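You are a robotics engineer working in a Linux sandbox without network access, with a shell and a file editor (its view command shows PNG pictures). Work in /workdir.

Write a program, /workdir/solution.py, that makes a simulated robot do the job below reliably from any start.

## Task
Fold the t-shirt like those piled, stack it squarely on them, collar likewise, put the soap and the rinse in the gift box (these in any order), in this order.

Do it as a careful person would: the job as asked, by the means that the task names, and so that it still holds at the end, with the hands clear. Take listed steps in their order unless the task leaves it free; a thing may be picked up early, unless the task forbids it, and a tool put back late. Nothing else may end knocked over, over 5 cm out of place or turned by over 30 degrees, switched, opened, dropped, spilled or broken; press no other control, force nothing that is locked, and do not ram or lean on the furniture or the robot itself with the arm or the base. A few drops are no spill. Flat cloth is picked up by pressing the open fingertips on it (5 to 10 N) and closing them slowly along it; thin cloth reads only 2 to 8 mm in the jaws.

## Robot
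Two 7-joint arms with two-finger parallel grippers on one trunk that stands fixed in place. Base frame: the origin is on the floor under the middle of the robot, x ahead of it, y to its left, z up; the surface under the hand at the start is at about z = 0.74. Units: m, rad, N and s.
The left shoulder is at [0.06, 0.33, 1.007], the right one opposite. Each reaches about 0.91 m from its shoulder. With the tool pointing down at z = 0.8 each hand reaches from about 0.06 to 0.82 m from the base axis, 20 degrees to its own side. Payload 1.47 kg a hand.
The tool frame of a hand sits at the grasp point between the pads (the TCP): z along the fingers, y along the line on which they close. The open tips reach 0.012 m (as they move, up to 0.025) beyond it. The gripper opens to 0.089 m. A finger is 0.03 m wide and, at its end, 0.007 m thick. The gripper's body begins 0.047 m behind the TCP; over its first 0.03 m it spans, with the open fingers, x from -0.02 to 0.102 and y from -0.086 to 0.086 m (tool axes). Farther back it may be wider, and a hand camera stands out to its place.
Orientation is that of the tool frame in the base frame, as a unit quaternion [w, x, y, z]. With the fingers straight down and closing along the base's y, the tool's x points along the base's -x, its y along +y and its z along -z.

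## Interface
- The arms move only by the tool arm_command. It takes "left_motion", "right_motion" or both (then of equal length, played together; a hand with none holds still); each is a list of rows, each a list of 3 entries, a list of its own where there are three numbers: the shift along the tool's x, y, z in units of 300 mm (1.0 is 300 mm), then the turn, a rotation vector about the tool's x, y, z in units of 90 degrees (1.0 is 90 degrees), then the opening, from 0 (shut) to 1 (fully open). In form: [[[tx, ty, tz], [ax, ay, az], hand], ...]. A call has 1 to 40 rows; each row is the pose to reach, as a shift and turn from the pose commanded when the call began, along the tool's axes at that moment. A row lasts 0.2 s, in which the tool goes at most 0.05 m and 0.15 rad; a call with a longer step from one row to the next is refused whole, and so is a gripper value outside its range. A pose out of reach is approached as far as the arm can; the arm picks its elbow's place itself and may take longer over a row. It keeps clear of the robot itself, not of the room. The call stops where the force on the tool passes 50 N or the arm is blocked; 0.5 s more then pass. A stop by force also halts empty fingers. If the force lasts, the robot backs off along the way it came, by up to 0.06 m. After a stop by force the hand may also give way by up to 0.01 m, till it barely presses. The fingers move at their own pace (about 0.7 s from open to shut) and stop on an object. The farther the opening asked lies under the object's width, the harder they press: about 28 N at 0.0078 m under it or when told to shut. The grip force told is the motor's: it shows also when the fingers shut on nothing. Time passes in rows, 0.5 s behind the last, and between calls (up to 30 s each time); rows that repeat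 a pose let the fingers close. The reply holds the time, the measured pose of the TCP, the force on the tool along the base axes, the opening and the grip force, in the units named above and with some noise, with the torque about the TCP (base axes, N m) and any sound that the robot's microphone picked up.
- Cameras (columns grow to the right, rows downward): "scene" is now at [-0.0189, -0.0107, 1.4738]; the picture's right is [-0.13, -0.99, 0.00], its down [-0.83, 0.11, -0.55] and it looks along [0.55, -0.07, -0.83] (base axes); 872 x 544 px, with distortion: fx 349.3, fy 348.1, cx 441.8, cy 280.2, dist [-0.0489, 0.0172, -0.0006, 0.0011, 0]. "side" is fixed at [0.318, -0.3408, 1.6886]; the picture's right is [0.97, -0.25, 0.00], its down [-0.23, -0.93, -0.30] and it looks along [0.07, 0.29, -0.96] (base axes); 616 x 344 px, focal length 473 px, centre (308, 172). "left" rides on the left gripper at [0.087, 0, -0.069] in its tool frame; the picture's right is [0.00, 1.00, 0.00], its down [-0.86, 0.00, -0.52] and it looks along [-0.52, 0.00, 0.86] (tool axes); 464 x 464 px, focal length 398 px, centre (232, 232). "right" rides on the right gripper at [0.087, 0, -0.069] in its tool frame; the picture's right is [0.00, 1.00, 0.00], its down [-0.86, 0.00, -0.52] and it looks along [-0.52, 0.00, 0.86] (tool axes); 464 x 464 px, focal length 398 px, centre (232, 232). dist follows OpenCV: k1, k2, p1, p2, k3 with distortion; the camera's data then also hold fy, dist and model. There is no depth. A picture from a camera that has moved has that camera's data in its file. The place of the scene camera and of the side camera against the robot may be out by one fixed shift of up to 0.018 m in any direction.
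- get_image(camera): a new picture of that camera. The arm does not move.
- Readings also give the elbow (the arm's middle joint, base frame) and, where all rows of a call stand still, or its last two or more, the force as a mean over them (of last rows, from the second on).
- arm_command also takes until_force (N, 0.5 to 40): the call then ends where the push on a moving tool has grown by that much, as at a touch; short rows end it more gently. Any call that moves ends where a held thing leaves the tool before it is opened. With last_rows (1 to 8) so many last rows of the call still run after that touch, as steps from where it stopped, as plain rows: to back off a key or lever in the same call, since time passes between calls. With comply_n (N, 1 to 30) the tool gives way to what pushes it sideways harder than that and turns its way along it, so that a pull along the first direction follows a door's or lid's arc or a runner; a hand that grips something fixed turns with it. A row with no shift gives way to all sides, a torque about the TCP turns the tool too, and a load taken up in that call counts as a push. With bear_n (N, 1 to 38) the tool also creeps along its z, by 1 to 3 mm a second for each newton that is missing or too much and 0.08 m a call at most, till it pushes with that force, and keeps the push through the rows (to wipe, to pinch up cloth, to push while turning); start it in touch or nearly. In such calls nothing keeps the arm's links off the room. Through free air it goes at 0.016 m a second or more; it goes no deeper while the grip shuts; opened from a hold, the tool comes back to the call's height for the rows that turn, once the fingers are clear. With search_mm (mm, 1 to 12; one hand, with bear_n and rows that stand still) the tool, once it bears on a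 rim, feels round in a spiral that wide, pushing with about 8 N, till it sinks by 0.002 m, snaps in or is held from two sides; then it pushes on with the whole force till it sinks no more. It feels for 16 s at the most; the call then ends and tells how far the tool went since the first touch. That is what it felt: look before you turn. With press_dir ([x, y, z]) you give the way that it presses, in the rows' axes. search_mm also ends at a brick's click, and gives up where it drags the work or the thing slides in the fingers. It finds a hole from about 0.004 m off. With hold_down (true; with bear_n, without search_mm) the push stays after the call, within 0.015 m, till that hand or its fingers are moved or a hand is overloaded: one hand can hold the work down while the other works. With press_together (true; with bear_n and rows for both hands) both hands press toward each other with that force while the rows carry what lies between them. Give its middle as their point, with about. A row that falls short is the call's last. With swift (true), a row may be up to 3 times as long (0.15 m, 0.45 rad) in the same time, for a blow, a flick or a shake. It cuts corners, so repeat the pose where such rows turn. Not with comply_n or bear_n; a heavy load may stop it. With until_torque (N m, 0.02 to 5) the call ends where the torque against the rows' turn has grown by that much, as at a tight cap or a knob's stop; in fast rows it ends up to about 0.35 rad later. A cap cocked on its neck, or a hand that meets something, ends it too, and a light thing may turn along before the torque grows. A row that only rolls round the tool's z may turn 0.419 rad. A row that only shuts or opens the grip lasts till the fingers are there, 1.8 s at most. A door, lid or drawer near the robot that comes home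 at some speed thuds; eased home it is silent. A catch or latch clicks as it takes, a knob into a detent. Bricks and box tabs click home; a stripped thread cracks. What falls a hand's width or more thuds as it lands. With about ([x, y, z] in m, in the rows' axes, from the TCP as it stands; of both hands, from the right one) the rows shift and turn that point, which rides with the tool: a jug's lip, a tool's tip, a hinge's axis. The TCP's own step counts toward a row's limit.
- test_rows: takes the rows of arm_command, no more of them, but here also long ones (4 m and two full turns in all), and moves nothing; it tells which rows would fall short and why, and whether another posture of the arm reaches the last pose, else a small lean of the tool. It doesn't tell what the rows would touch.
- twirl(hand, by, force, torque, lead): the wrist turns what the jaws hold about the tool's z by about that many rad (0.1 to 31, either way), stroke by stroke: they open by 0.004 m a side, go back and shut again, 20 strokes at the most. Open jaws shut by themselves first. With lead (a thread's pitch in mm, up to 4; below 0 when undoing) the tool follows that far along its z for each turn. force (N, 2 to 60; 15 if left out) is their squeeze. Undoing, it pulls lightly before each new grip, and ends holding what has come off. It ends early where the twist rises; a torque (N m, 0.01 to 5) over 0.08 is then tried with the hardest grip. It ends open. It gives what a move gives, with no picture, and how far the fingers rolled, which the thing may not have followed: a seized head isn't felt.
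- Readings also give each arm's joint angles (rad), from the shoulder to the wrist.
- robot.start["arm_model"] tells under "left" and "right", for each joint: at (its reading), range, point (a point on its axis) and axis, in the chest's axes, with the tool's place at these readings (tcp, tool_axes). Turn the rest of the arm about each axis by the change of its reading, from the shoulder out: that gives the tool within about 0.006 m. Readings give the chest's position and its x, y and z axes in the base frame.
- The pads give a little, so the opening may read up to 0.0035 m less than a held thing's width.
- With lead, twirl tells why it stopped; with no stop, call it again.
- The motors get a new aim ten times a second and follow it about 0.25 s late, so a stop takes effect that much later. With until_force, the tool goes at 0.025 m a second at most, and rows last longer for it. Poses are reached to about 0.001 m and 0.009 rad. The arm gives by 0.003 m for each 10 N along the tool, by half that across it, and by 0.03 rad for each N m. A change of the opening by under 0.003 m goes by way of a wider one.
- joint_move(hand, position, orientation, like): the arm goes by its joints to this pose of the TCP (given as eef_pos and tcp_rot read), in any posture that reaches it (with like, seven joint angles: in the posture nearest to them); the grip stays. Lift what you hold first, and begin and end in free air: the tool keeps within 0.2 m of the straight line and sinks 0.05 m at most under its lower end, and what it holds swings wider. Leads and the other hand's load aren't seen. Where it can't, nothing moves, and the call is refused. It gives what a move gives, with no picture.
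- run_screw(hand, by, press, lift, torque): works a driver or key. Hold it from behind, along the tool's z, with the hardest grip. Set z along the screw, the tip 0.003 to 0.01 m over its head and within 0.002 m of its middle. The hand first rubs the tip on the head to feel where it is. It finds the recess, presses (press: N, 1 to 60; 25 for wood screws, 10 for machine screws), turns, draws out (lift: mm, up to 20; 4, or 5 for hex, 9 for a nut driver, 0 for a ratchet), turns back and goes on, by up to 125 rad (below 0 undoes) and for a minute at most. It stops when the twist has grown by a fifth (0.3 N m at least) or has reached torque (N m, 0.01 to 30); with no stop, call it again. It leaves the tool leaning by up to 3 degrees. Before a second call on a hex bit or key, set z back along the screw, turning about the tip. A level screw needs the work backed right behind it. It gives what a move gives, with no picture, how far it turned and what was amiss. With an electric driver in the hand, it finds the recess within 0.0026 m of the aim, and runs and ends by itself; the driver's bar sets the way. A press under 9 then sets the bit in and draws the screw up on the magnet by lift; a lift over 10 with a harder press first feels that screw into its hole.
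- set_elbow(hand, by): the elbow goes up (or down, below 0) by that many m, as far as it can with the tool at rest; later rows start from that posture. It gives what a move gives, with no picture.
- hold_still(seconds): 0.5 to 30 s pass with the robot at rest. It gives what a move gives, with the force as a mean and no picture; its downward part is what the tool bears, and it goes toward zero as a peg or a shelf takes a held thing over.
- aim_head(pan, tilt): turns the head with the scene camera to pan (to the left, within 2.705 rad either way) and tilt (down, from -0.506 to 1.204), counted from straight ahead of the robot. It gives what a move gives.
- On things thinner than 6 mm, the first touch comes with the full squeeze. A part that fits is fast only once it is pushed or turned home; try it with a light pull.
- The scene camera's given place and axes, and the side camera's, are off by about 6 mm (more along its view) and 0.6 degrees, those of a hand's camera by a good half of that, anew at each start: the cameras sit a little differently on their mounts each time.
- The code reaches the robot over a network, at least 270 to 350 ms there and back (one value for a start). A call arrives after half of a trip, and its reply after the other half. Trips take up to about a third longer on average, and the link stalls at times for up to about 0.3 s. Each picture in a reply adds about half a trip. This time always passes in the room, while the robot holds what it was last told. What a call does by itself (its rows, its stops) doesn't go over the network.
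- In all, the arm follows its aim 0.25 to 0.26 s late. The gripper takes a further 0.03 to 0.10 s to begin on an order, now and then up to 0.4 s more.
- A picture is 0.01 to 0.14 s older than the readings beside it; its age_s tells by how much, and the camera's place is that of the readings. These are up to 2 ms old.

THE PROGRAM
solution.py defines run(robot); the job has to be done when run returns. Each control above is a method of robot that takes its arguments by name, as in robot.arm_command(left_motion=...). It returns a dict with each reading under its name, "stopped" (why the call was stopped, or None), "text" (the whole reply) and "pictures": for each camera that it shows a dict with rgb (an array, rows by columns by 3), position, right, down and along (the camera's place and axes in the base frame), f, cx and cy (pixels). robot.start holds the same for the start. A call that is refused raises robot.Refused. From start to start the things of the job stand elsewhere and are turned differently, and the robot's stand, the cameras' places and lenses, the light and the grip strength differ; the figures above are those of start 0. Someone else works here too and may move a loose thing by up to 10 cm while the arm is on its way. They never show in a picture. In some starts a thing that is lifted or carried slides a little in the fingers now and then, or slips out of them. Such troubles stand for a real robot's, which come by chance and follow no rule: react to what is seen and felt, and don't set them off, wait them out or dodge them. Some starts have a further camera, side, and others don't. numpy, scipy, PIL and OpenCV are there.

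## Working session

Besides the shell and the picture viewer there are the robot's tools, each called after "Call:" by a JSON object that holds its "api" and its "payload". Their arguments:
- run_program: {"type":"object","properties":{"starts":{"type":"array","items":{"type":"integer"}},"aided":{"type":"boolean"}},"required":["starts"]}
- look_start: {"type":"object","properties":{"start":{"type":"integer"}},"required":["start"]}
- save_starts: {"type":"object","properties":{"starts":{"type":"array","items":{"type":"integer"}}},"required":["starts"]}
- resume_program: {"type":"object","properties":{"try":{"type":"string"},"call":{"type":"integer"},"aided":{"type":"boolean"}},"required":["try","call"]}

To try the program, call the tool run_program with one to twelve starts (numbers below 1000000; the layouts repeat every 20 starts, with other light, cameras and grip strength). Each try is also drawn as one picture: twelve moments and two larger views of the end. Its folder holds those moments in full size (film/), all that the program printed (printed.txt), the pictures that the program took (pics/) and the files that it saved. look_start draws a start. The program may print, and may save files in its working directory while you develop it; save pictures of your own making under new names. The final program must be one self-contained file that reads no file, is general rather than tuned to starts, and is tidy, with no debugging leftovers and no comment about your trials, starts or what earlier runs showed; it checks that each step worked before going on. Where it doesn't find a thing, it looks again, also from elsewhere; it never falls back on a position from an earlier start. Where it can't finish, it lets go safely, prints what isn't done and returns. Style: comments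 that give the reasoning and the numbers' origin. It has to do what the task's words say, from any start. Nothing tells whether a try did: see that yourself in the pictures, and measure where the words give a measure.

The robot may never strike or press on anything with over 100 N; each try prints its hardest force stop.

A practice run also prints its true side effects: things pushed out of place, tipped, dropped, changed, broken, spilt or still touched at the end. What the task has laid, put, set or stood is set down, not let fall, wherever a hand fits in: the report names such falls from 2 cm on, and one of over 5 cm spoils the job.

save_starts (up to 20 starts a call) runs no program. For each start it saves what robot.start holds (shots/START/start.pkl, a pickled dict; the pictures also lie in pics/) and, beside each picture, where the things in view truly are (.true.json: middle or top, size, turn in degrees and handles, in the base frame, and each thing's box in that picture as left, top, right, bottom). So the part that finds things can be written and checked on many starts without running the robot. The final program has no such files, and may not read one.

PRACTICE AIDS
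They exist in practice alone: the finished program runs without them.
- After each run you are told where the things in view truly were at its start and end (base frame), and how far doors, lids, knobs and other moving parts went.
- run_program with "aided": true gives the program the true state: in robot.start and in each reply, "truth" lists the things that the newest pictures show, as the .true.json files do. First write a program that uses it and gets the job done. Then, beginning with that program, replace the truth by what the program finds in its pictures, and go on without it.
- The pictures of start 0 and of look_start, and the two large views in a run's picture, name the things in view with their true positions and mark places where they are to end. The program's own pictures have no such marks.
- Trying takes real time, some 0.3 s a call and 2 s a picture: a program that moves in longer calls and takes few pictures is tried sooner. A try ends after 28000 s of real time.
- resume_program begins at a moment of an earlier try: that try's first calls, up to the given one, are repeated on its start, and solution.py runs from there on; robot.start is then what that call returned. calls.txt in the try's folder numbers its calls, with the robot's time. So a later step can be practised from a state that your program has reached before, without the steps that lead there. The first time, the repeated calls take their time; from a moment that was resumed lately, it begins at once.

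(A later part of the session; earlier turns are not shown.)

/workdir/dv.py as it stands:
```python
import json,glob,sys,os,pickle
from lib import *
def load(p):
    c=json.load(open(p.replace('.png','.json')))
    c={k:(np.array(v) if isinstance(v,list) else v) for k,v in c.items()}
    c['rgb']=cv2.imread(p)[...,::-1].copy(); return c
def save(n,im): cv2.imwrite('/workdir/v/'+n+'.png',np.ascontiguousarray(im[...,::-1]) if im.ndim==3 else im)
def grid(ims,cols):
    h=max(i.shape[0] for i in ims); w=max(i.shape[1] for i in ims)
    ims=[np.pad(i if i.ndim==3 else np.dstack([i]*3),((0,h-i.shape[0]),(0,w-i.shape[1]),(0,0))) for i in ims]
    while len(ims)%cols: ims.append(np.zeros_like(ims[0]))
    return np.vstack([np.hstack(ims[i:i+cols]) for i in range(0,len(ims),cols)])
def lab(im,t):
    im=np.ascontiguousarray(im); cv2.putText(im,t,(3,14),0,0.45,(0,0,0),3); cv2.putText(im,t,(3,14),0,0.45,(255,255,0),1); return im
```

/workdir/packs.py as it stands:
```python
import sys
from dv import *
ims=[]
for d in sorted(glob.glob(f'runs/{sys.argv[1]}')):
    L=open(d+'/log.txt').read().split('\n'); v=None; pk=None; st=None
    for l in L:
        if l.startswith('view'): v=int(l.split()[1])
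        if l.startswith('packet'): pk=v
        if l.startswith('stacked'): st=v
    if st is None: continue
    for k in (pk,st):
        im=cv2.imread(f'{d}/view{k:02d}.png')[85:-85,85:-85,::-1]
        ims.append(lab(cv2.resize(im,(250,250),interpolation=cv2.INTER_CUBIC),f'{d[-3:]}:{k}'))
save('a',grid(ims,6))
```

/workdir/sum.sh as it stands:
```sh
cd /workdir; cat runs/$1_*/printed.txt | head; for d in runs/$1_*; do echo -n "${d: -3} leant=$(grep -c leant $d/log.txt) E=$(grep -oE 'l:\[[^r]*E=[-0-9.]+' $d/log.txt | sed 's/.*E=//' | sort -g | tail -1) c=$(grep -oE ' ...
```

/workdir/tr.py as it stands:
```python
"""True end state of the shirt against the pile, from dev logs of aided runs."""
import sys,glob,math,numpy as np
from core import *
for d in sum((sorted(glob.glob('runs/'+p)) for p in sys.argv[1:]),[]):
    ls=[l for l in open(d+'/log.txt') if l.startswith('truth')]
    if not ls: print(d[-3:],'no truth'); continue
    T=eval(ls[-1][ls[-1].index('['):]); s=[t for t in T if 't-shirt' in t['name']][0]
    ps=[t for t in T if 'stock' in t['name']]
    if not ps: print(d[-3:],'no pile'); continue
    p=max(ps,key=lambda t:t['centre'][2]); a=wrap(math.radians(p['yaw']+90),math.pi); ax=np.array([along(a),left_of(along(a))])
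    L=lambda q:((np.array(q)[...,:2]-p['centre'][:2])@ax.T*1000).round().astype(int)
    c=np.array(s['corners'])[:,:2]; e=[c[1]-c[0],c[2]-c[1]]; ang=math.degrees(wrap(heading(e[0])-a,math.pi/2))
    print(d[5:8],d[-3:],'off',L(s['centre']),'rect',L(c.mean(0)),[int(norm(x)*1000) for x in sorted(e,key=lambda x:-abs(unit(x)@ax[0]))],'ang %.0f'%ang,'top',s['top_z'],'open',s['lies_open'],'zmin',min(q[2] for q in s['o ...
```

```bash
cd /workdir; python tr.py '037_*'; bash sum.sh 037 | cut -c1-190; for n in 544 546 548; do echo == $n; grep -E "^(board|rims|located gift box|flat)|pinch" runs/037_start$n/log.txt | sed -E 's/^c=[-0-9.]*\[ *[0-9]+s //; s/ e=[0-9.]+ E=[-0-9.,]+//g; s/l:\[0\.6[56][0-9]*, 0\.4[0-9]*, [^r]*//' | cut -c1-200; done; python packs.py '037_*'
```

```text
037 540 off [-1 -7] rect [ 0 -4] [197, 188] ang -2 top 0.85 open 0.27 zmin 0.82 neck [112 -27]
037 541 off [-8  2] rect [ 0 -3] [192, 173] ang 3 top 0.848 open 0.28 zmin 0.817 neck [115  -2]
037 542 off [-9  7] rect [3 8] [200, 192] ang 4 top 0.849 open 0.29 zmin 0.816 neck [109  23]
037 544 off [-4  1] rect [-5  2] [199, 174] ang 1 top 0.843 open 0.28 zmin 0.821 neck [105   4]
037 546 off [-3 -3] rect [-2  4] [198, 183] ang 5 top 0.847 open 0.27 zmin 0.82 neck [104   9]
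037 547 off [-6 -1] rect [-5 -1] [204, 176] ang 1 top 0.846 open 0.3 zmin 0.82 neck [107  -5]
037 548 off [ 8 -2] rect [ 8 -2] [201, 218] ang -1 top 0.852 open 0.31 zmin 0.816 neck [129  22]
037 549 off [-6  0] rect [-5  1] [197, 209] ang -3 top 0.845 open 0.28 zmin 0.819 neck [100  10]
037 550 off [-9 -1] rect [-7  2] [200, 173] ang 0 top 0.847 open 0.27 zmin 0.821 neck [ 99 -13]
037 551 off [-9  3] rect [-7  6] [199, 209] ang 0 top 0.848 open 0.28 zmin 0.822 neck [99 -7]
037 554 off [-7  2] rect [-9  2] [203, 230] ang -2 top 0.846 open 0.32 zmin 0.816 neck [113  18]
037 556 off [-9  0] rect [-4 -2] [189, 197] ang 3 top 0.847 open 0.31 zmin 0.818 neck [108 -13]
540 leant=0 E=0.40 c=0.02 P 5.8,[0.225, 0.199],0.758) m 0.057) stray 0.003 | m 0.057 off [ 0.007 -0.011] -3.158 stray 0.003 True 
541 leant=0 E=0.42 c=0.01 P 1.5,[0.224, 0.188],0.758) m 0.065) stray 0.002 | m 0.057 off [ 0.001 -0.001] -3.097 stray 0.006 True 
542 leant=0 E=0.41 c=-0.00 P 350.5,[0.227, 0.2],0.758) m 0.123) stray 0.002 | m 0.149 off [0.007 0.005] 0.544 stray 0.007 True 
544 leant=0 E=0.43 c=0.02 P -1.3,[0.234, 0.181],0.758) m 0.087) stray 0.005 | m 0.053 off [ 0.007 -0.003] -1.580 stray 0.004 True 
546 leant=0 E=0.43 c=0.02 P -3.0,[0.219, 0.196],0.758) m 0.078) stray 0.002 | m 0.077 off [ 0.006 -0.001] 1.070 stray 0.007 True 
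547 leant=0 E=0.38 c=-0.00 P -4.9,[0.235, 0.195],0.758) m 0.107) stray 0.003 | m 0.100 off [ 0.001 -0.002] 0.460 stray 0.013 True 
548 leant=0 E=0.42 c=0.01 P 348.8,[0.223, 0.199],0.758) m 0.097) stray 0.007 | m 0.178 off [0.017 0.005] 5.137 stray 0.014 True 
549 leant=0 E=0.39 c=0.02 P -0.4,[0.239, 0.186],0.758) m 0.102) stray 0.003 | m 0.079 off [ 0.002 -0.002] -0.082 stray 0.012 True 
550 leant=0 E=0.45 c=0.01 P 3.7,[0.23, 0.181],0.758) m 0.058) stray 0.006 | m 0.034 off [ 0.002 -0.002] -2.380 stray 0.001 True 
551 leant=0 E=0.45 c=0.01 P 5.9,[0.235, 0.191],0.758) m 0.077) stray 0.004 | m 0.074 off [ 0.003 -0.001] -1.103 stray 0.018 True 
554 leant=0 E=0.41 c=0.02 P 351.6,[0.229, 0.196],0.758) m 0.094) stray 0.009 | m 0.139 off [0.003 0.007] 3.953 stray 0.015 True 
556 leant=0 E=0.39 c=0.01 P -1.6,[0.226, 0.206],0.758) m 0.092) stray 0.004 | m 0.098 off [ 0.009 -0.003] 0.068 stray 0.004 True 
== 544
located gift box Block([0.3543, -0.3112],1.6,[0.151, 0.126],0.784)
board -0.5892037181854248 Block([0.4223, -0.3052],2.0,[0.33, 0.15],0.749)
t=100.8] pinch  l:[0.396, 0.114, 0.744] y=2.13 l=[-0.0, -0.0] g=0.0062 F=[-0.2, 0.5, 7.1] r:[0.508, -0.071, 0.743] y=1.55 l=[0.0, 0.0] g=0.0037 F=[0.8, -0.3, 7.3]
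t=156.2] pinch  l:[0.267, -0.01, 0.743] y=3.25 l=[-0.0, -0.01] g=0.0073 F=[0.1, -0.9, 6.3] r:[0.534, 0.008, 0.743] y=3.13 l=[0.0, -0.0] g=0.0074 F=[-0.2, -1.0, 5.6]
flat Pose([0.462, -0.0451],181.0,1,misfit 0.020) 
rims [-0.194 -0.013] 0.116
t=198.4] pinch  r:[0.704, -0.186, 0.742] y=3.16 l=[0.01, 0.05] g=0.0063 F=[0.1, 1.1, 6.3]
rims [-0.179  0.002] 0.116
t=231.2] pinch  l:[0.626, -0.145, 0.747] y=3.16 l=[0.25, 0.05] g=0.0036 F=[0.9, -0.5, 5.3] r:[0.463, -0.208, 0.75] y=3.15 l=[0.35, 0.04] g=0.0059 F=[-1.8, 1.4, 6.1]
rims [0.216 0.02 ] 0.122
t=262.6] pinch  l:[0.455, 0.143, 0.743] y=3.14 l=[-0.01, -0.04] g=0.0035 F=[-0.3, -0.5, 7.1] r:[0.705, 0.084, 0.748] y=3.14 l=[0.37, -0.04] g=0.0030 F=[0.5, -0.6, 4.7]
t=297.2] pinch  l:[0.339, 0.002, 0.744] y=4.76 l=[0.05, 0.0] g=0.0059 F=[1.5, -0.6, 8.6] r:[0.34, -0.141, 0.744] y=1.62 l=[0.05, -0.0] g=0.0048 F=[1.8, 0.2, 6.9]
t=335.7] pinch  l:[0.571, 0.016, 0.748] y=4.68 l=[0.21, -0.01] g=0.0081 F=[-1.4, 0.1, 8.4] r:[0.575, -0.116, 0.748] y=1.54 l=[0.21, 0.06] g=0.0088 F=[1.1, 0.3, 7.1]
located gift box Block([0.3563, -0.2957],1.1,[0.151, 0.126],0.784)
located gift box Block([0.3561, -0.2958],1.0,[0.152, 0.126],0.784)
located gift box Block([0.3563, -0.296],1.0,[0.151, 0.126],0.784)
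== 546
located gift box Block([0.3491, -0.2736],2.5,[0.148, 0.123],0.784)
board -0.5876310958862305 Block([0.4191, -0.2716],2.0,[0.33, 0.15],0.749)
t=95.3] pinch  l:[0.404, 0.118, 0.742] y=4.78 l=[0.01, -0.0] g=0.0036 F=[0.4, -0.5, 5.5] r:[0.517, -0.071, 0.742] y=5.17 l=[0.0, 0.0] g=0.0034 F=[0.7, -0.4, 5.4]
t=138.7] pinch  l:[0.329, -0.066, 0.744] y=3.29 l=[0.12, 0.02] g=0.0030 F=[0.2, 0.3, 5.0] r:[0.583, -0.008, 0.744] y=3.40 l=[-0.11, -0.02] g=0.0032 F=[-0.5, -0.5, 6.4]
flat Pose([0.4564, 0.0098],182.5,1,misfit 0.035) 
rims [-0.196  0.005] 0.116
t=177.7] pinch  l:[0.68, -0.129, 0.747] y=3.20 l=[0.36, 0.06] g=0.0029 F=[0.4, 1.1, 6.6] r:[0.458, -0.173, 0.752] y=3.19 l=[0.18, 0.05] g=0.0022 F=[-0.4, -2.0, 5.1]
rims [0.242 0.028] 0.122
t=204.8] pinch  l:[0.438, 0.232, 0.745] y=3.14 l=[0.23, -0.04] g=0.0026 F=[-1.5, -0.1, 9.7] r:[0.635, 0.153, 0.746] y=3.14 l=[0.3, -0.04] g=0.0028 F=[-0.1, 0.2, 6.1]
t=239.0] pinch  l:[0.685, 0.11, 0.745] y=3.15 l=[0.01, -0.05] g=0.0078 F=[-1.5, -0.8, 6.5] r:[0.66, -0.42, 1.0] y=3.14 l=[0.0, -0.0] g=0.0885 F=[0.5, -0.6, 0.0]
t=267.3] pinch  l:[0.349, 0.077, 0.745] y=4.67 l=[0.04, 0.0] g=0.0058 F=[0.1, -0.8, 7.5] r:[0.333, -0.07, 0.744] y=1.54 l=[0.05, 0.0] g=0.0045 F=[0.2, 0.3, 8.5]
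t=302.6] pinch  l:[0.558, 0.063, 0.75] y=4.66 l=[0.19, -0.31] g=0.0088 F=[-0.6, 0.3, 6.9] r:[0.557, -0.067, 0.75] y=4.66 l=[0.22, 0.17] g=0.0087 F=[0.9, 0.9, 8.2]
located gift box Block([0.3477, -0.2533],1.0,[0.148, 0.123],0.784)
located gift box Block([0.3477, -0.2543],180.0,[0.148, 0.122],0.784)
located gift box Block([0.3477, -0.2533],180.0,[0.148, 0.122],0.784)
== 548
located gift box Block([0.3289, -0.3334],177.7,[0.15, 0.125],0.784)
board -0.6393758115768433 Block([0.3949, -0.3354],178.5,[0.33, 0.15],0.749)
t=103.9] pinch  l:[0.408, 0.066, 0.743] y=1.56 l=[0.0, -0.0] g=0.0040 F=[-0.9, 0.1, 5.3] r:[0.518, -0.121, 0.743] y=2.13 l=[0.01, 0.0] g=0.0049 F=[0.5, -0.3, 6.4]
t=154.1] pinch  l:[0.582, 0.02, 0.743] y=3.20 l=[0.01, -0.0] g=0.0031 F=[-1.0, 0.3, 5.9] r:[0.329, -0.002, 0.743] y=3.30 l=[0.0, -0.0] g=0.0066 F=[1.3, -0.8, 5.7]
flat Pose([0.4647, -0.0423],181.4,1,misfit 0.028) 
rims [-0.211  0.026] 0.116
t=193.7] pinch  l:[0.639, -0.184, 0.747] y=3.17 l=[0.37, 0.06] g=0.0032 F=[-0.3, 1.7, 6.4] r:[0.446, -0.24, 0.754] y=3.17 l=[0.3, 0.05] g=0.0014 F=[0.3, -0.7, 6.6]
rims [-0.117  0.081] 0.116
t=223.4] pinch  r:[0.378, -0.149, 0.742] y=3.93 l=[-0.04, 0.03] g=0.0030 F=[-1.0, -0.2, 4.3]
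rims [0.229 0.037] 0.122
t=253.4] pinch  l:[0.434, 0.172, 0.743] y=3.06 l=[-0.0, -0.05] g=0.0071 F=[-0.2, -1.7, 5.6] r:[0.686, 0.083, 0.746] y=3.06 l=[0.3, -0.07] g=0.0035 F=[-0.8, -2.0, 5.8]
rims [-0.121  0.094] 0.113
t=285.4] pinch  r:[0.345, -0.145, 0.743] y=3.65 l=[-0.02, 0.04] g=0.0060 F=[-0.1, 0.1, 6.2]
t=318.1] pinch  l:[0.343, 0.028, 0.744] y=4.66 l=[0.04, -0.01] g=0.0061 F=[-0.3, -0.4, 8.9] r:[0.321, -0.109, 0.746] y=1.51 l=[0.05, -0.0] g=0.0064 F=[0.1, -0.4, 7.8]
t=359.0] pinch  l:[0.561, 0.021, 0.75] y=4.51 l=[0.15, -0.34] g=0.0081 F=[0.9, -0.1, 6.9] r:[0.537, -0.1, 0.749] y=4.52 l=[0.23, 0.14] g=0.0081 F=[1.5, 0.0, 7.7]
located gift box Block([0.3356, -0.3208],1.3,[0.15, 0.125],0.784)
located gift box Block([0.335, -0.3211],1.8,[0.15, 0.125],0.784)
located gift box Block([0.336, -0.3211],180.0,[0.15, 0.124],0.784)
```

View /workdir/v/a.png

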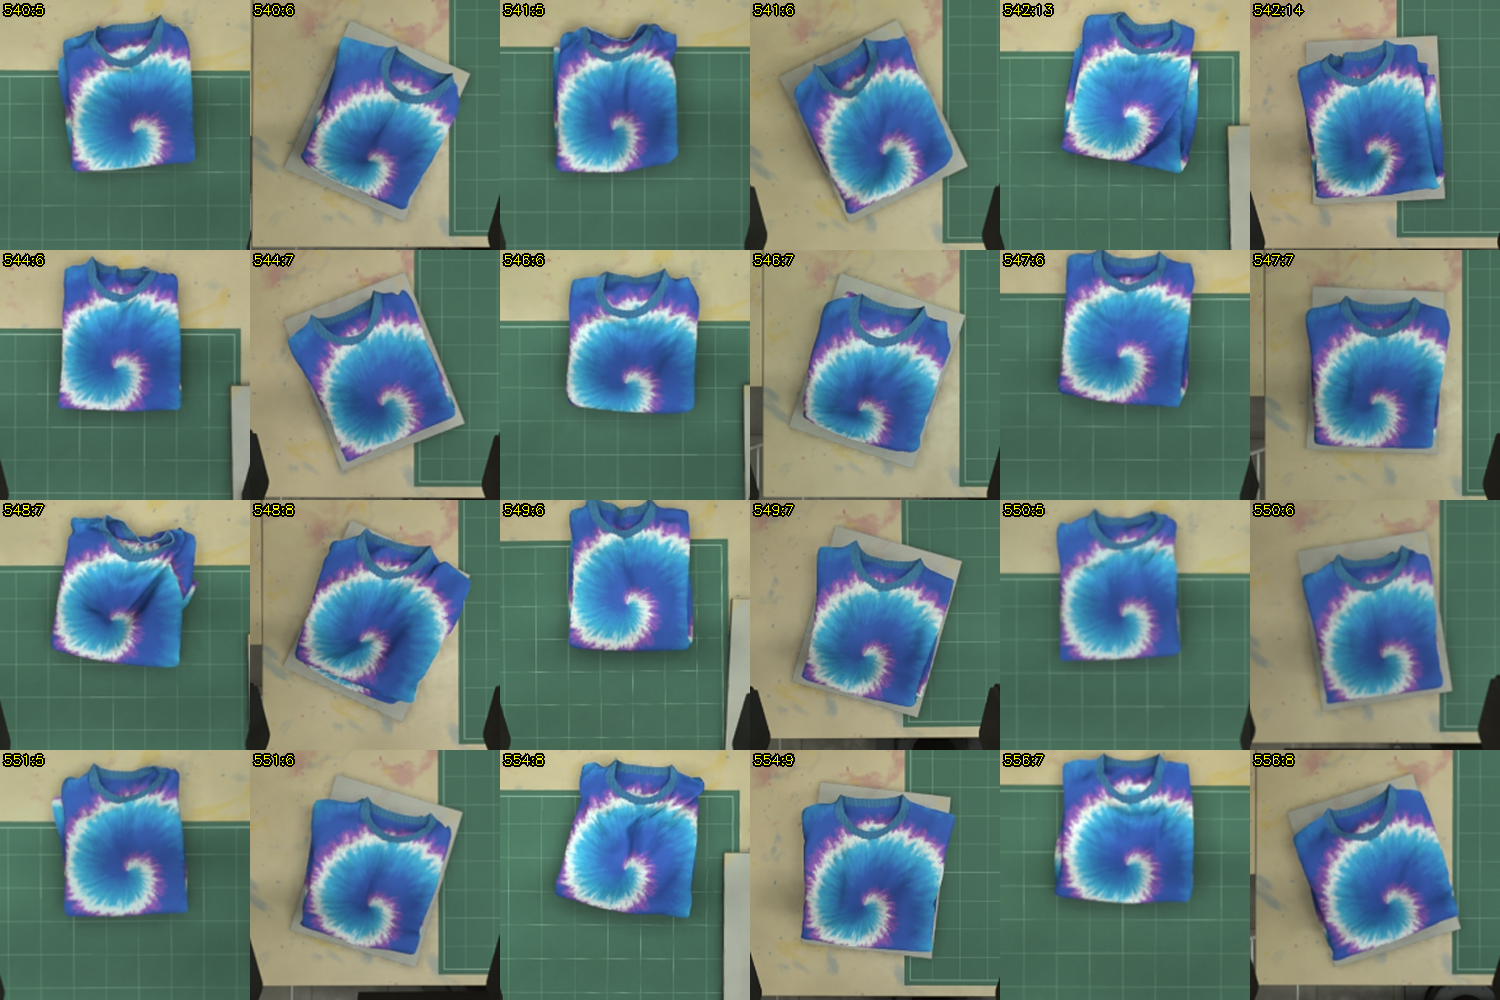

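```bash
cd /workdir; ls; ls src; wc -l core.py; md5sum core.py final_v1.py solution.py; grep -n "def rim_grip" -A60 core.py | head -120
```

```text
__pycache__
at.py
bd.py
core.py
creases.py
data.py
devcore.py
dv.py
ed.py
ends.py
fake.py
final_v1.py
flat.npy
folds.py
lays.py
lefts.py
lg.sh
lib.py
log.txt
mk.sh
old
packs.py
pics
replay.py
rp.py
runs
seg.py
sh2.py
sheet.py
shots
solution.py
src
st.py
start0
strips.py
sum.sh
sv.py
t1.py
t10.py
t11.py
t12.py
t13.py
t14.py
t15.py
t16.py
t17.py
t18.py
t19.py
t2.py
t20.py
t3.py
t4.py
t5.py
t6.py
t7.py
t8.py
t9.py
tr.py
v
vis.py
x.txt
a_base.py
b_arms.py
c_vision.py
d_things.py
dev.py
e_bench.py
exp.py
f_gifts.py
g_shirt.py
h_run.py
1756 core.py
432102d5c180bf7f0a972fce9d59b392  core.py
f75b8f29ebf8e20b52df7b545fc5bfc6  final_v1.py
5f0096fa76b2d20e3d3606db955ef75c  solution.py
1529:    def rim_grip(self, view, pose, side, beyond, best, shifts):
1530-        """A grip (u, v) near v = best where one side of the shirt reaches beyond a line, or None.
1531-
1532-        Where the rim lies too near to the box or the pile, the grip moves along it or in from it."""
1533-        rims = [(extent(view, pose, 0, best + shift)[int(side > 0)], shift) for shift in shifts]
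1534-        ranked = sorted((2 * inside + abs(shift) - 2 * side * u, (u - side * inside, best + shift))
1535-                        for u, shift in rims for inside in np.arange(0, 0.08, 0.005))
1536-        places = np.array([place for _, place in ranked])
1537-        free = places[(side * places[:, 0] > beyond) & (self.room(pose.at(places - [side * 0.014, 0])) > 0.03)]
1538-        return tuple(free[0]) if len(free) else None
1539-
1540-    def sleeve_grip(self, view, pose, side, beyond):
1541-        """A grip just below the point of the sleeve, which lies at v = 0.068 when flat."""
1542-        uv = pose.uv(view.outline)
1543-        point = uv[np.argmax(np.where(np.abs(uv[:, 1] - 0.06) < 0.08, side * uv[:, 0], -np.inf))]
1544-        return self.rim_grip(view, pose, side, beyond, np.clip(point[1] - 0.012, 0.02, 0.10), np.arange(-0.06, 0.061, 0.006))
1545-
1546-    def fold_side(self, view, pose, side, crease):
1547-        """Folds one side in at u = side * crease, by the sleeve and near the hem, and again what still stands out by much."""
1548-        def track(rim, pull=0.0):
1549-            # A taut flap rolls its crease in, so the rim is laid 0.008 m short of its mirror image.
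1550-            return self.fold_track(pose.at(rim), pose.at((side * (2 * crease + 0.008) - rim[0], rim[1] + pull)), 0.008, gap)
1551-
1552-        # A flap under 0.022 m is narrower than what a pinch gathers.
1553-        for turn, margin in enumerate((0.022, 0.022, 0.03, 0.04, 0.04)):
1554-            uv, gap = pose.uv(view.outline), PINCH_GAP + 2 * self.deeper()
1555-            low = uv[hem_end(uv, side), 1] + 0.022
1556-            # The hem's end is at the limit of reach, so grips farther up are on offer at a cost.
1557-            hems = [(rim, 40 * up) for up in (0, 0.025, 0.05, 0.075)
1558-                    for rim in [self.rim_grip(view, pose, side, crease + margin, low + up, np.arange(0, 0.025, 0.006))] if rim]
1559-            # Beside the pile, the fingers' links may need the sleeve's grip a little farther in.
1560-            rim = self.sleeve_grip(view, pose, side, crease + margin)
1561-            sleeves = [((rim[0] - side * inside, rim[1]), 500 * inside) for inside in (0, 0.008) if rim]
1562-            choices = [([track(hem), track(sleeve)], a + b) for (hem, a), (sleeve, b) in itertools.product(hems, sleeves)]
1563-            # Where both hands do not fit, the hem goes first, since that leaves the sleeve lying flat for its own grip.
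1564-            # It draws the sleeve about 0.03 m after it; pulled back by that much, the side seam lies straight again.
1565-            choices += [([track(hem)], (30 if turn else 15) + extra) for hem, extra in hems]
1566-            choices += [([track(sleeve, 0.035)], 20 + extra) for sleeve, extra in sleeves]
1567-            if not choices:
1568-                break
1569-            self.fold_over(choices, gap, 0.004, 6)
1570-            view = self.look()
1571-        return view
1572-
1573-    def fold_half(self, view, pose):
1574-        """Lays the collar end on the hem end, which turns the front up; less far where the arms would fall short."""
1575-        for _ in range(4):
1576-            across = np.median([extent(view, pose, 0, v) for v in (0.04, 0.08, 0.11)], 0)
1577-            # The stiff collar (0.1 m wide) slips from a pinch, so the hands grip beside it.
1578-            middle, best = across.mean(), np.clip(np.ptp(across) - 0.045, 0.124, 0.15)
1579-            target = np.median([extent(view, pose, 0, v).mean() for v in (-0.2, -0.16, -0.12)])
1580-            hem, neck = extent(view, pose, 1, middle, 0.07)
1581-            # Midway between the folded and the open length.
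1582-            if neck - hem < 0.32:
1583-                break
1584-            # The top layer gets the length of the piled shirts, or more if the hem would show otherwise.
1585-            mirror, gap, choices = min(2 * (neck - FOLDED[0]), hem + neck), HALVING_GAP + 2 * self.deeper(), []
1586-            for short, spacing in itertools.product((0, 0.015, 0.03, 0.05), (best, GRIP_SPACING)):
1587-                shoulders = [(middle + u, extent(view, pose, 1, middle + u, 0.003)[1]) for u in (-spacing / 2, spacing / 2)]
1588-                choices.append(([self.fold_track(pose.at((u, v)), pose.at((u - middle + target, mirror - v + short)), 0.014, gap)
1589-                                 for u, v in shoulders], 150 * short + 1.5 * (spacing != best)))
```

```bash
cd /workdir; cp core.py solution.py; cp core.py final_v2.py; sed -n 1215,1530p core.py
```

```text
            cloth = self.loose_cloth(view)
            if cloth is None:
                self.spot, height = None, HIGH
                continue
            view.set_cloth(cloth)
            middle = (view.outline.min(0) + view.outline.max(0)) / 2
            off, self.spot = norm(middle - self.spot), middle
            if off < 0.04 or (off < 0.12 and not (grown(cloth, 2) & ~view.seen).any()):
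                return view
        raise Trouble('the t-shirt is not to be seen')

    def on_table(self):
        self.spot = None
        return self.loose_cloth(self.bench.overview(TABLE + 0.02)) is not None

    def room(self, points):
        """How far points are from the table's edge and the things on it, less the bulge of a finger's links."""
        points = np.asarray(points)
        return np.min([points[..., 0] - self.bench.near_edge + 0.015]
                      + [block.distance(points) - 0.02 for block in self.bench.blocks()], 0)

    def can_grip(self, point, room):
        """Whether a pinch here has this much room, and does not close across the rim of the gifts' board."""
        return self.room(point) > room and abs(self.bench.board.distance(point)) > 0.03

    def best_lie(self):
        """Where the shirt is to be folded: on its front, in the middle of the lane, with the collar toward the robot.

        Folded in half from there it heads like the pile. It is 0.444 m long, and its hem goes no farther out than the
        hands reach. What a lane has over 0.54 m serves to bring it nearer to the middle between the arms."""
        right, left = self.bench.lane
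        middle, spare = (left + right) / 2, max((left - right - 0.54) / 2, 0)
        hem = np.clip(self.bench.near_edge + 0.475, 0.72, 0.81)
        return Pose((hem + HEM_V, middle - np.clip(middle, -spare, spare)), math.pi, BACK)

    def middle(self):
        return np.array([self.bench.near_edge + 0.24, self.best_lie().origin[1]])

    def work_zone(self):
        """The table that the shirt sweeps as it is laid out."""
        return Block(self.best_lie().at((0, -0.04)), 0, (0.58, 0.47), TABLE)

    # ---- gripping

    def deeper(self):
        """After a pinch that missed, the next one goes a little farther in from the cloth's rim."""
        return 0.007 * (self.misses % 3)

    def holding(self, hands):
        """The hands with cloth in them: a single layer reads 0.002 m, the whole packet about 0.01."""
        return [hand for hand in hands if 0.001 < self.arms.gap(hand) < 0.025]

    def pinch(self, way, gap=PINCH_GAP, thick=0.004, force=6):
        """Presses the open fingertips on cloth of this thickness at the way's points and closes them; lets go if that fails."""
        hands = list(way)
        floor = max(goal['p'][2] for goal in way.values()) - (TIP - tip_reach(gap))
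        self.misses += 1
        self.bench.park()
        if not self.bench.travel(amended(way, z=floor + LOW_HOVER, gap=gap)):
            return False
        self.arms.move(each(hands, z=floor + thick + 0.005), until_force=5)
        above = max(self.arms.tip(hand)[2] for hand in hands) - floor
        # A touch much higher up is on something else. Bearing down covers about 0.005 m a row; the fingers then take
        # five rows to shut, so that the push can give way to the cloth that they gather.
        if above < thick + 0.03:
            press = {**each(hands), 'rows': 2 + math.ceil(max(above, 0) / 0.005)}
            if self.arms.move(press, {**each(hands, gap=0), 'rows': 5}, bear_n=force) and self.holding(hands) == hands:
                self.misses = 0
                return True
        self.let_go(hands, gap)
        return False

    def haul(self, *ways, **options):
        """Moves with the cloth in hand; after a stop that left all grips whole, goes on from the nearest way."""
        hands = [hand for hand in HANDS if hand in ways[0]]
        if not self.arms.move(*ways, **options) and self.holding(hands) == hands:
            nearest = np.argmin([self.distance_to(way) for way in ways])
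            if not self.arms.move(*ways[nearest:], **options):
                return False
        return self.holding(hands) == hands

    def distance_to(self, way):
        return sum(norm(way[hand]['p'] - self.arms.tip(hand)) for hand in HANDS if hand in way)

    def let_go(self, hands, gap=PINCH_GAP):
        self.arms.move(each(hands, gap=gap), each(hands, by=[0, 0, 0.035]))

    def sweep_off(self, way):
        """Lets go of a rim and leaves for the way's goals, outward first: that smooths the cloth instead of plucking it up."""
        outward = {h: dict(by=xyz(0.6 * (goal['p'] - self.arms.tip(h)), 0.004), lean=goal['lean']) for h, goal in way.items()}
        self.arms.move(each(way, gap=0.028), outward, way)

    def give_up_hold(self, hands):
        """After a slip or a snag: lets the cloth that is still held down toward the middle of the free table."""
        held = self.holding(hands)
        if held:
            self.bench.park([hand for hand in hands if hand not in held])
            shift = self.middle() - np.mean([self.arms.tip(hand)[:2] for hand in held], 0)
            self.arms.move(each(held, by=xyz(shift / 2, 0)),
                           {hand: dict(p=xyz(self.arms.tip(hand)[:2] + shift, TABLE + 0.04)) for hand in held})
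        self.let_go(held or hands)
        self.spot, self.trailing, self.last_grips = None, None, []

    # ---- spreading

    def hanging_tracks(self, grips, closings, slack, span, goal, path, square):
        """Both hands' Stops for hang_and_lay: the pinch, four on the way up, and the rest of the path."""
        middle, line, apart = grips.mean(0), heading(grips[1] - grips[0]), norm(grips[1] - grips[0])
        turn, tracks = wrap(goal - line), []
        for side, grip, start in zip((-0.5, 0.5), grips, closings):
            end = start + turn + (wrap(line + math.pi / 2 - start, math.pi) if square else 0)
            track = [Stop(xyz(grip, TABLE + 0.002), start, pinch=True, gap=PINCH_GAP), Stop(xyz(grip, TABLE + 0.1), start)]
            # The hands rise before they have turned far, so that the cloth does not sweep the table.
            for s, rise in ((0.3, 0.6), (0.65, 0.95), (1, 1)):
                place = middle + s * (path[0][:2] - middle) + side * (apart + s * (slack - apart)) * along(line + s * turn)
                track.append(Stop(xyz(place, TABLE + rise * (path[0][2] - TABLE)), start + s * (end - start)))
            tracks.append(track + [Stop(point + xyz(side * span * along(goal), 0), end) for point in path[1:]])
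        return tracks

    def hang_and_lay(self, grips, closings, span, layouts, square=False):
        """Picks the cloth up at two points, pulls it taut (to the span at most) and lays it out; None if out of reach.

        A layout is (heading of the line from the first grip to the second, path of their middle, extra cost). The path
        begins where the cloth hangs and ends where the hands have left it. If square, the jaws turn square to that line."""
        grips = np.array(grips)
        slack, best = min(norm(grips[1] - grips[0]), span - 0.03), (IMPOSSIBLE,)
        for goal, path, extra in sorted(layouts, key=lambda layout: layout[2]):
            if extra <= best[0]:
                tracks = self.hanging_tracks(grips, closings, slack, span, goal, path, square)
                cost, ways, hands = plan(tracks, self.bench.blocks())
                best = cheapest([best, (cost + extra, ways, hands, goal, path)])
        if best[0] >= IMPOSSIBLE:
            return None
        _, ways, hands, goal, path = best
        self.last_grips, self.trailing = list(grips), None
        if not self.pinch(ways[0]):
            return False
        outward = dict(zip(hands, (xyz(-along(goal), 0), xyz(along(goal), 0))))
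        if self.haul(*ways[1:5]):
            self.arms.move({hand: dict(by=outward[hand] * (span + 0.02 - slack) / 2) for hand in hands}, until_force=2)
            # The hands stop a little late, so they give 0.008 m back.
            reached = min((self.arms.tip(hands[1]) - self.arms.tip(hands[0])) @ outward[hands[1]] - 0.008, span)
            rest = [{h: {**way[h], 'p': way[h]['p'] + outward[h] * (reached - span) / 2} for h in hands} for way in ways[5:]]
            if len(self.holding(hands)) == 2 and self.haul(*rest[:-1]):
                self.last_grips, self.trailing = [self.arms.tip(hand)[:2] for hand in hands], unit((path[0] - path[-1])[:2])
                self.spot = path[-2][:2] + 0.18 * self.trailing
                self.sweep_off(rest[-1])
                return True
        self.give_up_hold(hands)
        return False

    def crosswise(self, path, extras):
        """Layouts across the lane. The path holds (y from the middle, height); extras maps (heading, side) to a cost."""
        limit, path = np.ptp(self.bench.lane) / 2 - 0.035, path + ((path[-1][0], 0.045),)
        return [(goal, [xyz(self.middle() + [ahead, side * min(y, limit)], TABLE + z) for y, z in path], extra + 10 * abs(ahead))
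                for (goal, side), extra in extras.items() for ahead in (0, -0.025, 0.05)]

    def tips(self, view):
        """Grips half a finger's width inside the cloth's corners that a hand can get at: (point, closing line, bluntness)."""
        grips = [(point + (0.015 + self.deeper()) * inward, heading(left_of(inward)), blunt)
                 for point, inward, blunt in sharp_tips(view)]
        return [grip for grip in grips if self.can_grip(grip[0], 0.025)]

    def shake_out(self, view):
        """Hangs the shirt by two of its corners and lays it across the lane, to bring the hem to light."""
        def merit(pair):
            (a, _, blunt_a), (b, _, blunt_b) = pair
            if not self.last_grips:
                return norm(a - b) - 0.5 * (blunt_a + blunt_b)
            # Once the shirt is drawn out, neighbouring corners open it; opposite ones only make a rope of it.
            sideways = (view.outline - a) @ left_of(unit(b - a))
            again = all(norm(np.array(self.last_grips) - point).min() < 0.06 for point in (a, b))
            return min(norm(a - b), 0.3) - 0.5 * (blunt_a + blunt_b) - 1.5 * min(sideways.max(), -sideways.min()) - 0.15 * again

        # Two grippers side by side need 0.11 m. The hands come down more slowly than they advance, which draws the cloth out.
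        pairs = [pair for pair in itertools.combinations(self.tips(view), 2) if norm(pair[0][0] - pair[1][0]) > 0.11]
        layouts = self.crosswise(((-0.18, 0.33), (-0.1, 0.29), (0.18, 0.12), (0.15, 0.012)),
                                 dict.fromkeys(itertools.product((0, math.pi), (-1, 1)), 0))
        for pair in sorted(pairs, key=merit, reverse=True)[:4]:
            grips, closings, _ = zip(*pair)
            if self.hang_and_lay(grips, closings, 2 * HALF_WIDTH, layouts) is not None:
                return
        self.draw_out(view)

    def draw_out(self, view):
        """Hangs the shirt by one point: the corner that hung lowest last time, else the sharpest, else where there is room."""
        tail = np.zeros(2) if self.trailing is None else self.trailing
        tips = sorted(self.tips(view), key=lambda tip: 0.2 * tip[2] - tip[0] @ tail)
        inner = view.grid[opened(view.cloth, 4)]
        for point, closing, _ in tips[:3] + [(inner[np.argmax(self.room(inner))], closing, 0) for closing in (0, math.pi / 2)]:
            if self.hang_from(xyz(point, TABLE + 0.002), closing):
                return
        raise Trouble('the t-shirt is out of reach')

    def hang_from(self, grip, closing):
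        """Lifts the shirt by one point, jerks it open and draws it out aslant over the lane; False if out of reach.

        From a corner it hangs down by its diagonal, about 0.52 m."""
        near, far, options = self.bench.near_edge + 0.03, min(self.bench.near_edge + 0.53, 0.79), []
        for side in (-0.1, 0.1):
            start, end = np.array([near, self.middle()[1] - side]), np.array([far, self.middle()[1] + side])
            path = (((grip[:2] + start) / 2, 0.35), (start, 0.56), (start, 0.5),
                    (end, max(0.52 - norm(end - start), 0.04)), (end, 0.015))
            track = [Stop(grip, closing, pinch=True, gap=PINCH_GAP)] + [Stop(xyz(xy, TABLE + z), closing) for xy, z in path]
            options.append(plan([track], self.bench.blocks()) + (start, end))
        cost, ways, hands, start, end = cheapest(options)
        if cost >= IMPOSSIBLE:
            return False
        if self.pinch(ways[0], thick=0.015):
            jerks = [{**amended(ways[2], by=[0, 0, drop]), 'step': 0.12} for drop in (-0.12, 0, -0.12, 0)]
            if self.haul(*ways[1:3]) and self.arms.move(*jerks, swift=True) and self.haul(*ways[3:]):
                self.let_go(hands)
                self.spot, self.trailing, self.last_grips = (start + end) / 2, unit(start - end), []
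                self.hangs_due = max(self.hangs_due - 1, 0)
            else:
                self.give_up_hold(hands)
        return True

    def lay_by_hem(self, corners):
        """Hangs the shirt by the ends of its hem close to the robot and draws it out over the table, front down.

        One finger goes beside the hem, so that the cloth hangs from its very rim and may trail either way. The path
        starts a shirt's length up and back; the grips, 0.022 m in from the corners, are 0.285 m apart when taut."""
        lie = self.best_lie()
        path = [xyz(lie.at((0, HEM_V + 0.028 + v)), TABLE + z)
                for v, z in ((0.52, 0.47), (0.47, 0.40), (0.10, 0.05), (0, 0.01), (-0.04, 0.045))]
        for point in path:
            # Any nearer, the hands would be at the robot's own trunk.
            point[0] = max(point[0], 0.195)
        # If the arms would cross, a quarter turn comes first; it ends with the far corner on the side of the hand that needs it.
        quarter_turns = self.crosswise(((0, 0.45), (-0.14, 0.38), (-0.14, 0.22), (0, 0.05), (0.14, 0.012)),
                                       {(0, 1): 20, (math.pi, -1): 20})
        return self.hang_and_lay([point + 0.022 * inward + (0.012 + self.deeper()) * up for point, inward, up in corners],
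                                 [heading(up) for _, _, up in corners], 0.285, [(heading(lie.eu), path, 0)] + quarter_turns, True)

    def open_hem(self, view, body):
        """The hem's corners, if the lower part of the shirt lies open enough to tell them and they are a hem's width apart."""
        guesses = [(SKIRT.refine(view, body), 0.3)] if body.misfit < 0.3 else []
        guesses.append((SKIRT.find(view), 0.22))
        if self.trailing is not None:
            # What trailed behind the hands is most likely the hem, so a poorer match will do there.
            guesses.append((SKIRT.find(view, toward=heading(-self.trailing)), 0.32))
        for pose, limit in guesses:
            corners = hem_corners(view, pose)
            if (pose.misfit < limit and 0.22 < norm(corners[0][0] - corners[1][0]) < 0.37
                    and all(self.can_grip(point + 0.025 * inward + 0.012 * up, 0.022) for point, inward, up in corners)):
                return corners
        return None

    def ready(self, view, body, hem_lays):
        """Whether the shirt lies smooth and at the best lie, with both sleeves out where they can be gripped.

        Each lay by the hem that did not bring this about lowers the demands. A hem turned up a little does no harm."""
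        lie, hem = self.best_lie(), np.array([extent(view, body, 1, u)[0] for u in (-0.11, 0, 0.11)])
        off = lie.uv(body.at((0, hem[1]))) - (0, HEM_V)
        return (body.face == BACK and body.misfit < 0.04 + 0.02 * hem_lays and hem.max() < -0.19
                and abs(wrap(body.angle - lie.angle)) < 0.3 and np.abs(off).max() < 0.055
                and body.at((0, COLLAR_V))[0] > self.bench.near_edge - 0.02
                and all(self.sleeve_grip(view, body, side, 0.19 - 0.02 * hem_lays) for side in (-1, 1)))

    def spread(self):
        """Works on the shirt until it is ready to be folded; returns the view and the pose."""
        hem_lays = 0
        for _ in range(40):
            view = self.look()
            body = BODY.find(view)
            if self.ready(view, body, hem_lays):
                return view, body
            corners = self.open_hem(view, body)
            laid = self.lay_by_hem(corners) if corners and self.misses < 3 else None
            if laid is not None:
                hem_lays, self.trailing, self.hangs_due = hem_lays + laid, None, 0
                continue
            # A rope stays one between two hands. What hangs lowest from one hand is a true corner, so two such hangs undo it.
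            if self.last_grips and rectangle(view.outline, TABLE).size[1] < 0.18:
                self.hangs_due = 2
            (self.draw_out if self.hangs_due else self.shake_out)(view)
        raise Trouble('the t-shirt would not lie flat')

    # ---- folding

    @staticmethod
    def fold_track(edge, end, land, gap):
        """The Stops that take the cloth's rim at edge, with one finger 0.006 m beside it, and lay it on the point end.

        There the cloth lies land high. The hand is tilted so that the finger beside the cloth reaches the table."""
        way, inset = unit(end - edge), gap / 2 - 0.006
        travel = max(norm(end - edge) - 2 * inset - 0.002, 0.045)
        start, closing = edge + inset * way, heading(way)
        track = [Stop(xyz(start, TABLE + 0.002), closing, pinch=True, gap=gap, tilt=0.045)]
        for angle in np.linspace(0, math.pi, 6)[1:]:
            # An arc flatter than a half circle keeps the cloth slack, so that the part on the table is not dragged.
            s = ((1 - math.cos(angle)) / 2 + angle / math.pi) / 2
            height = 0.004 + land * s + 0.39 * math.sin(angle) * travel
            track.append(Stop(xyz(start + s * travel * way, TABLE + height), closing))
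        return track + [Stop(track[-1].point + xyz(0.04 * way, 0.033), closing, gap=0.028)]

    def fold_over(self, choices, gap, thick, force):
        """Makes the cheapest of the folds (tracks, extra cost); the caller looks at what came of it."""
        best = (IMPOSSIBLE, None, None)
        for tracks, extra in sorted(choices, key=lambda choice: choice[1]):
            if extra < best[0]:
                cost, ways, hands = plan(tracks, self.bench.blocks())
                best = cheapest([best, (cost + extra, ways, hands)])
        _, ways, hands = best
        if not (ways and self.pinch(ways[0], gap, thick, force)):
            return
        if self.haul(*ways[1:-1]):
            self.sweep_off(ways[-1])
        else:
            # After a slip the other hand goes to the nearer end of its arc.
            self.arms.move(min(amended(ways[0], z=TABLE + 0.012), ways[-2], key=self.distance_to))
            self.let_go(hands)

    def rim_grip(self, view, pose, side, beyond, best, shifts):
        """A grip (u, v) near v = best where one side of the shirt reaches beyond a line, or None.
```

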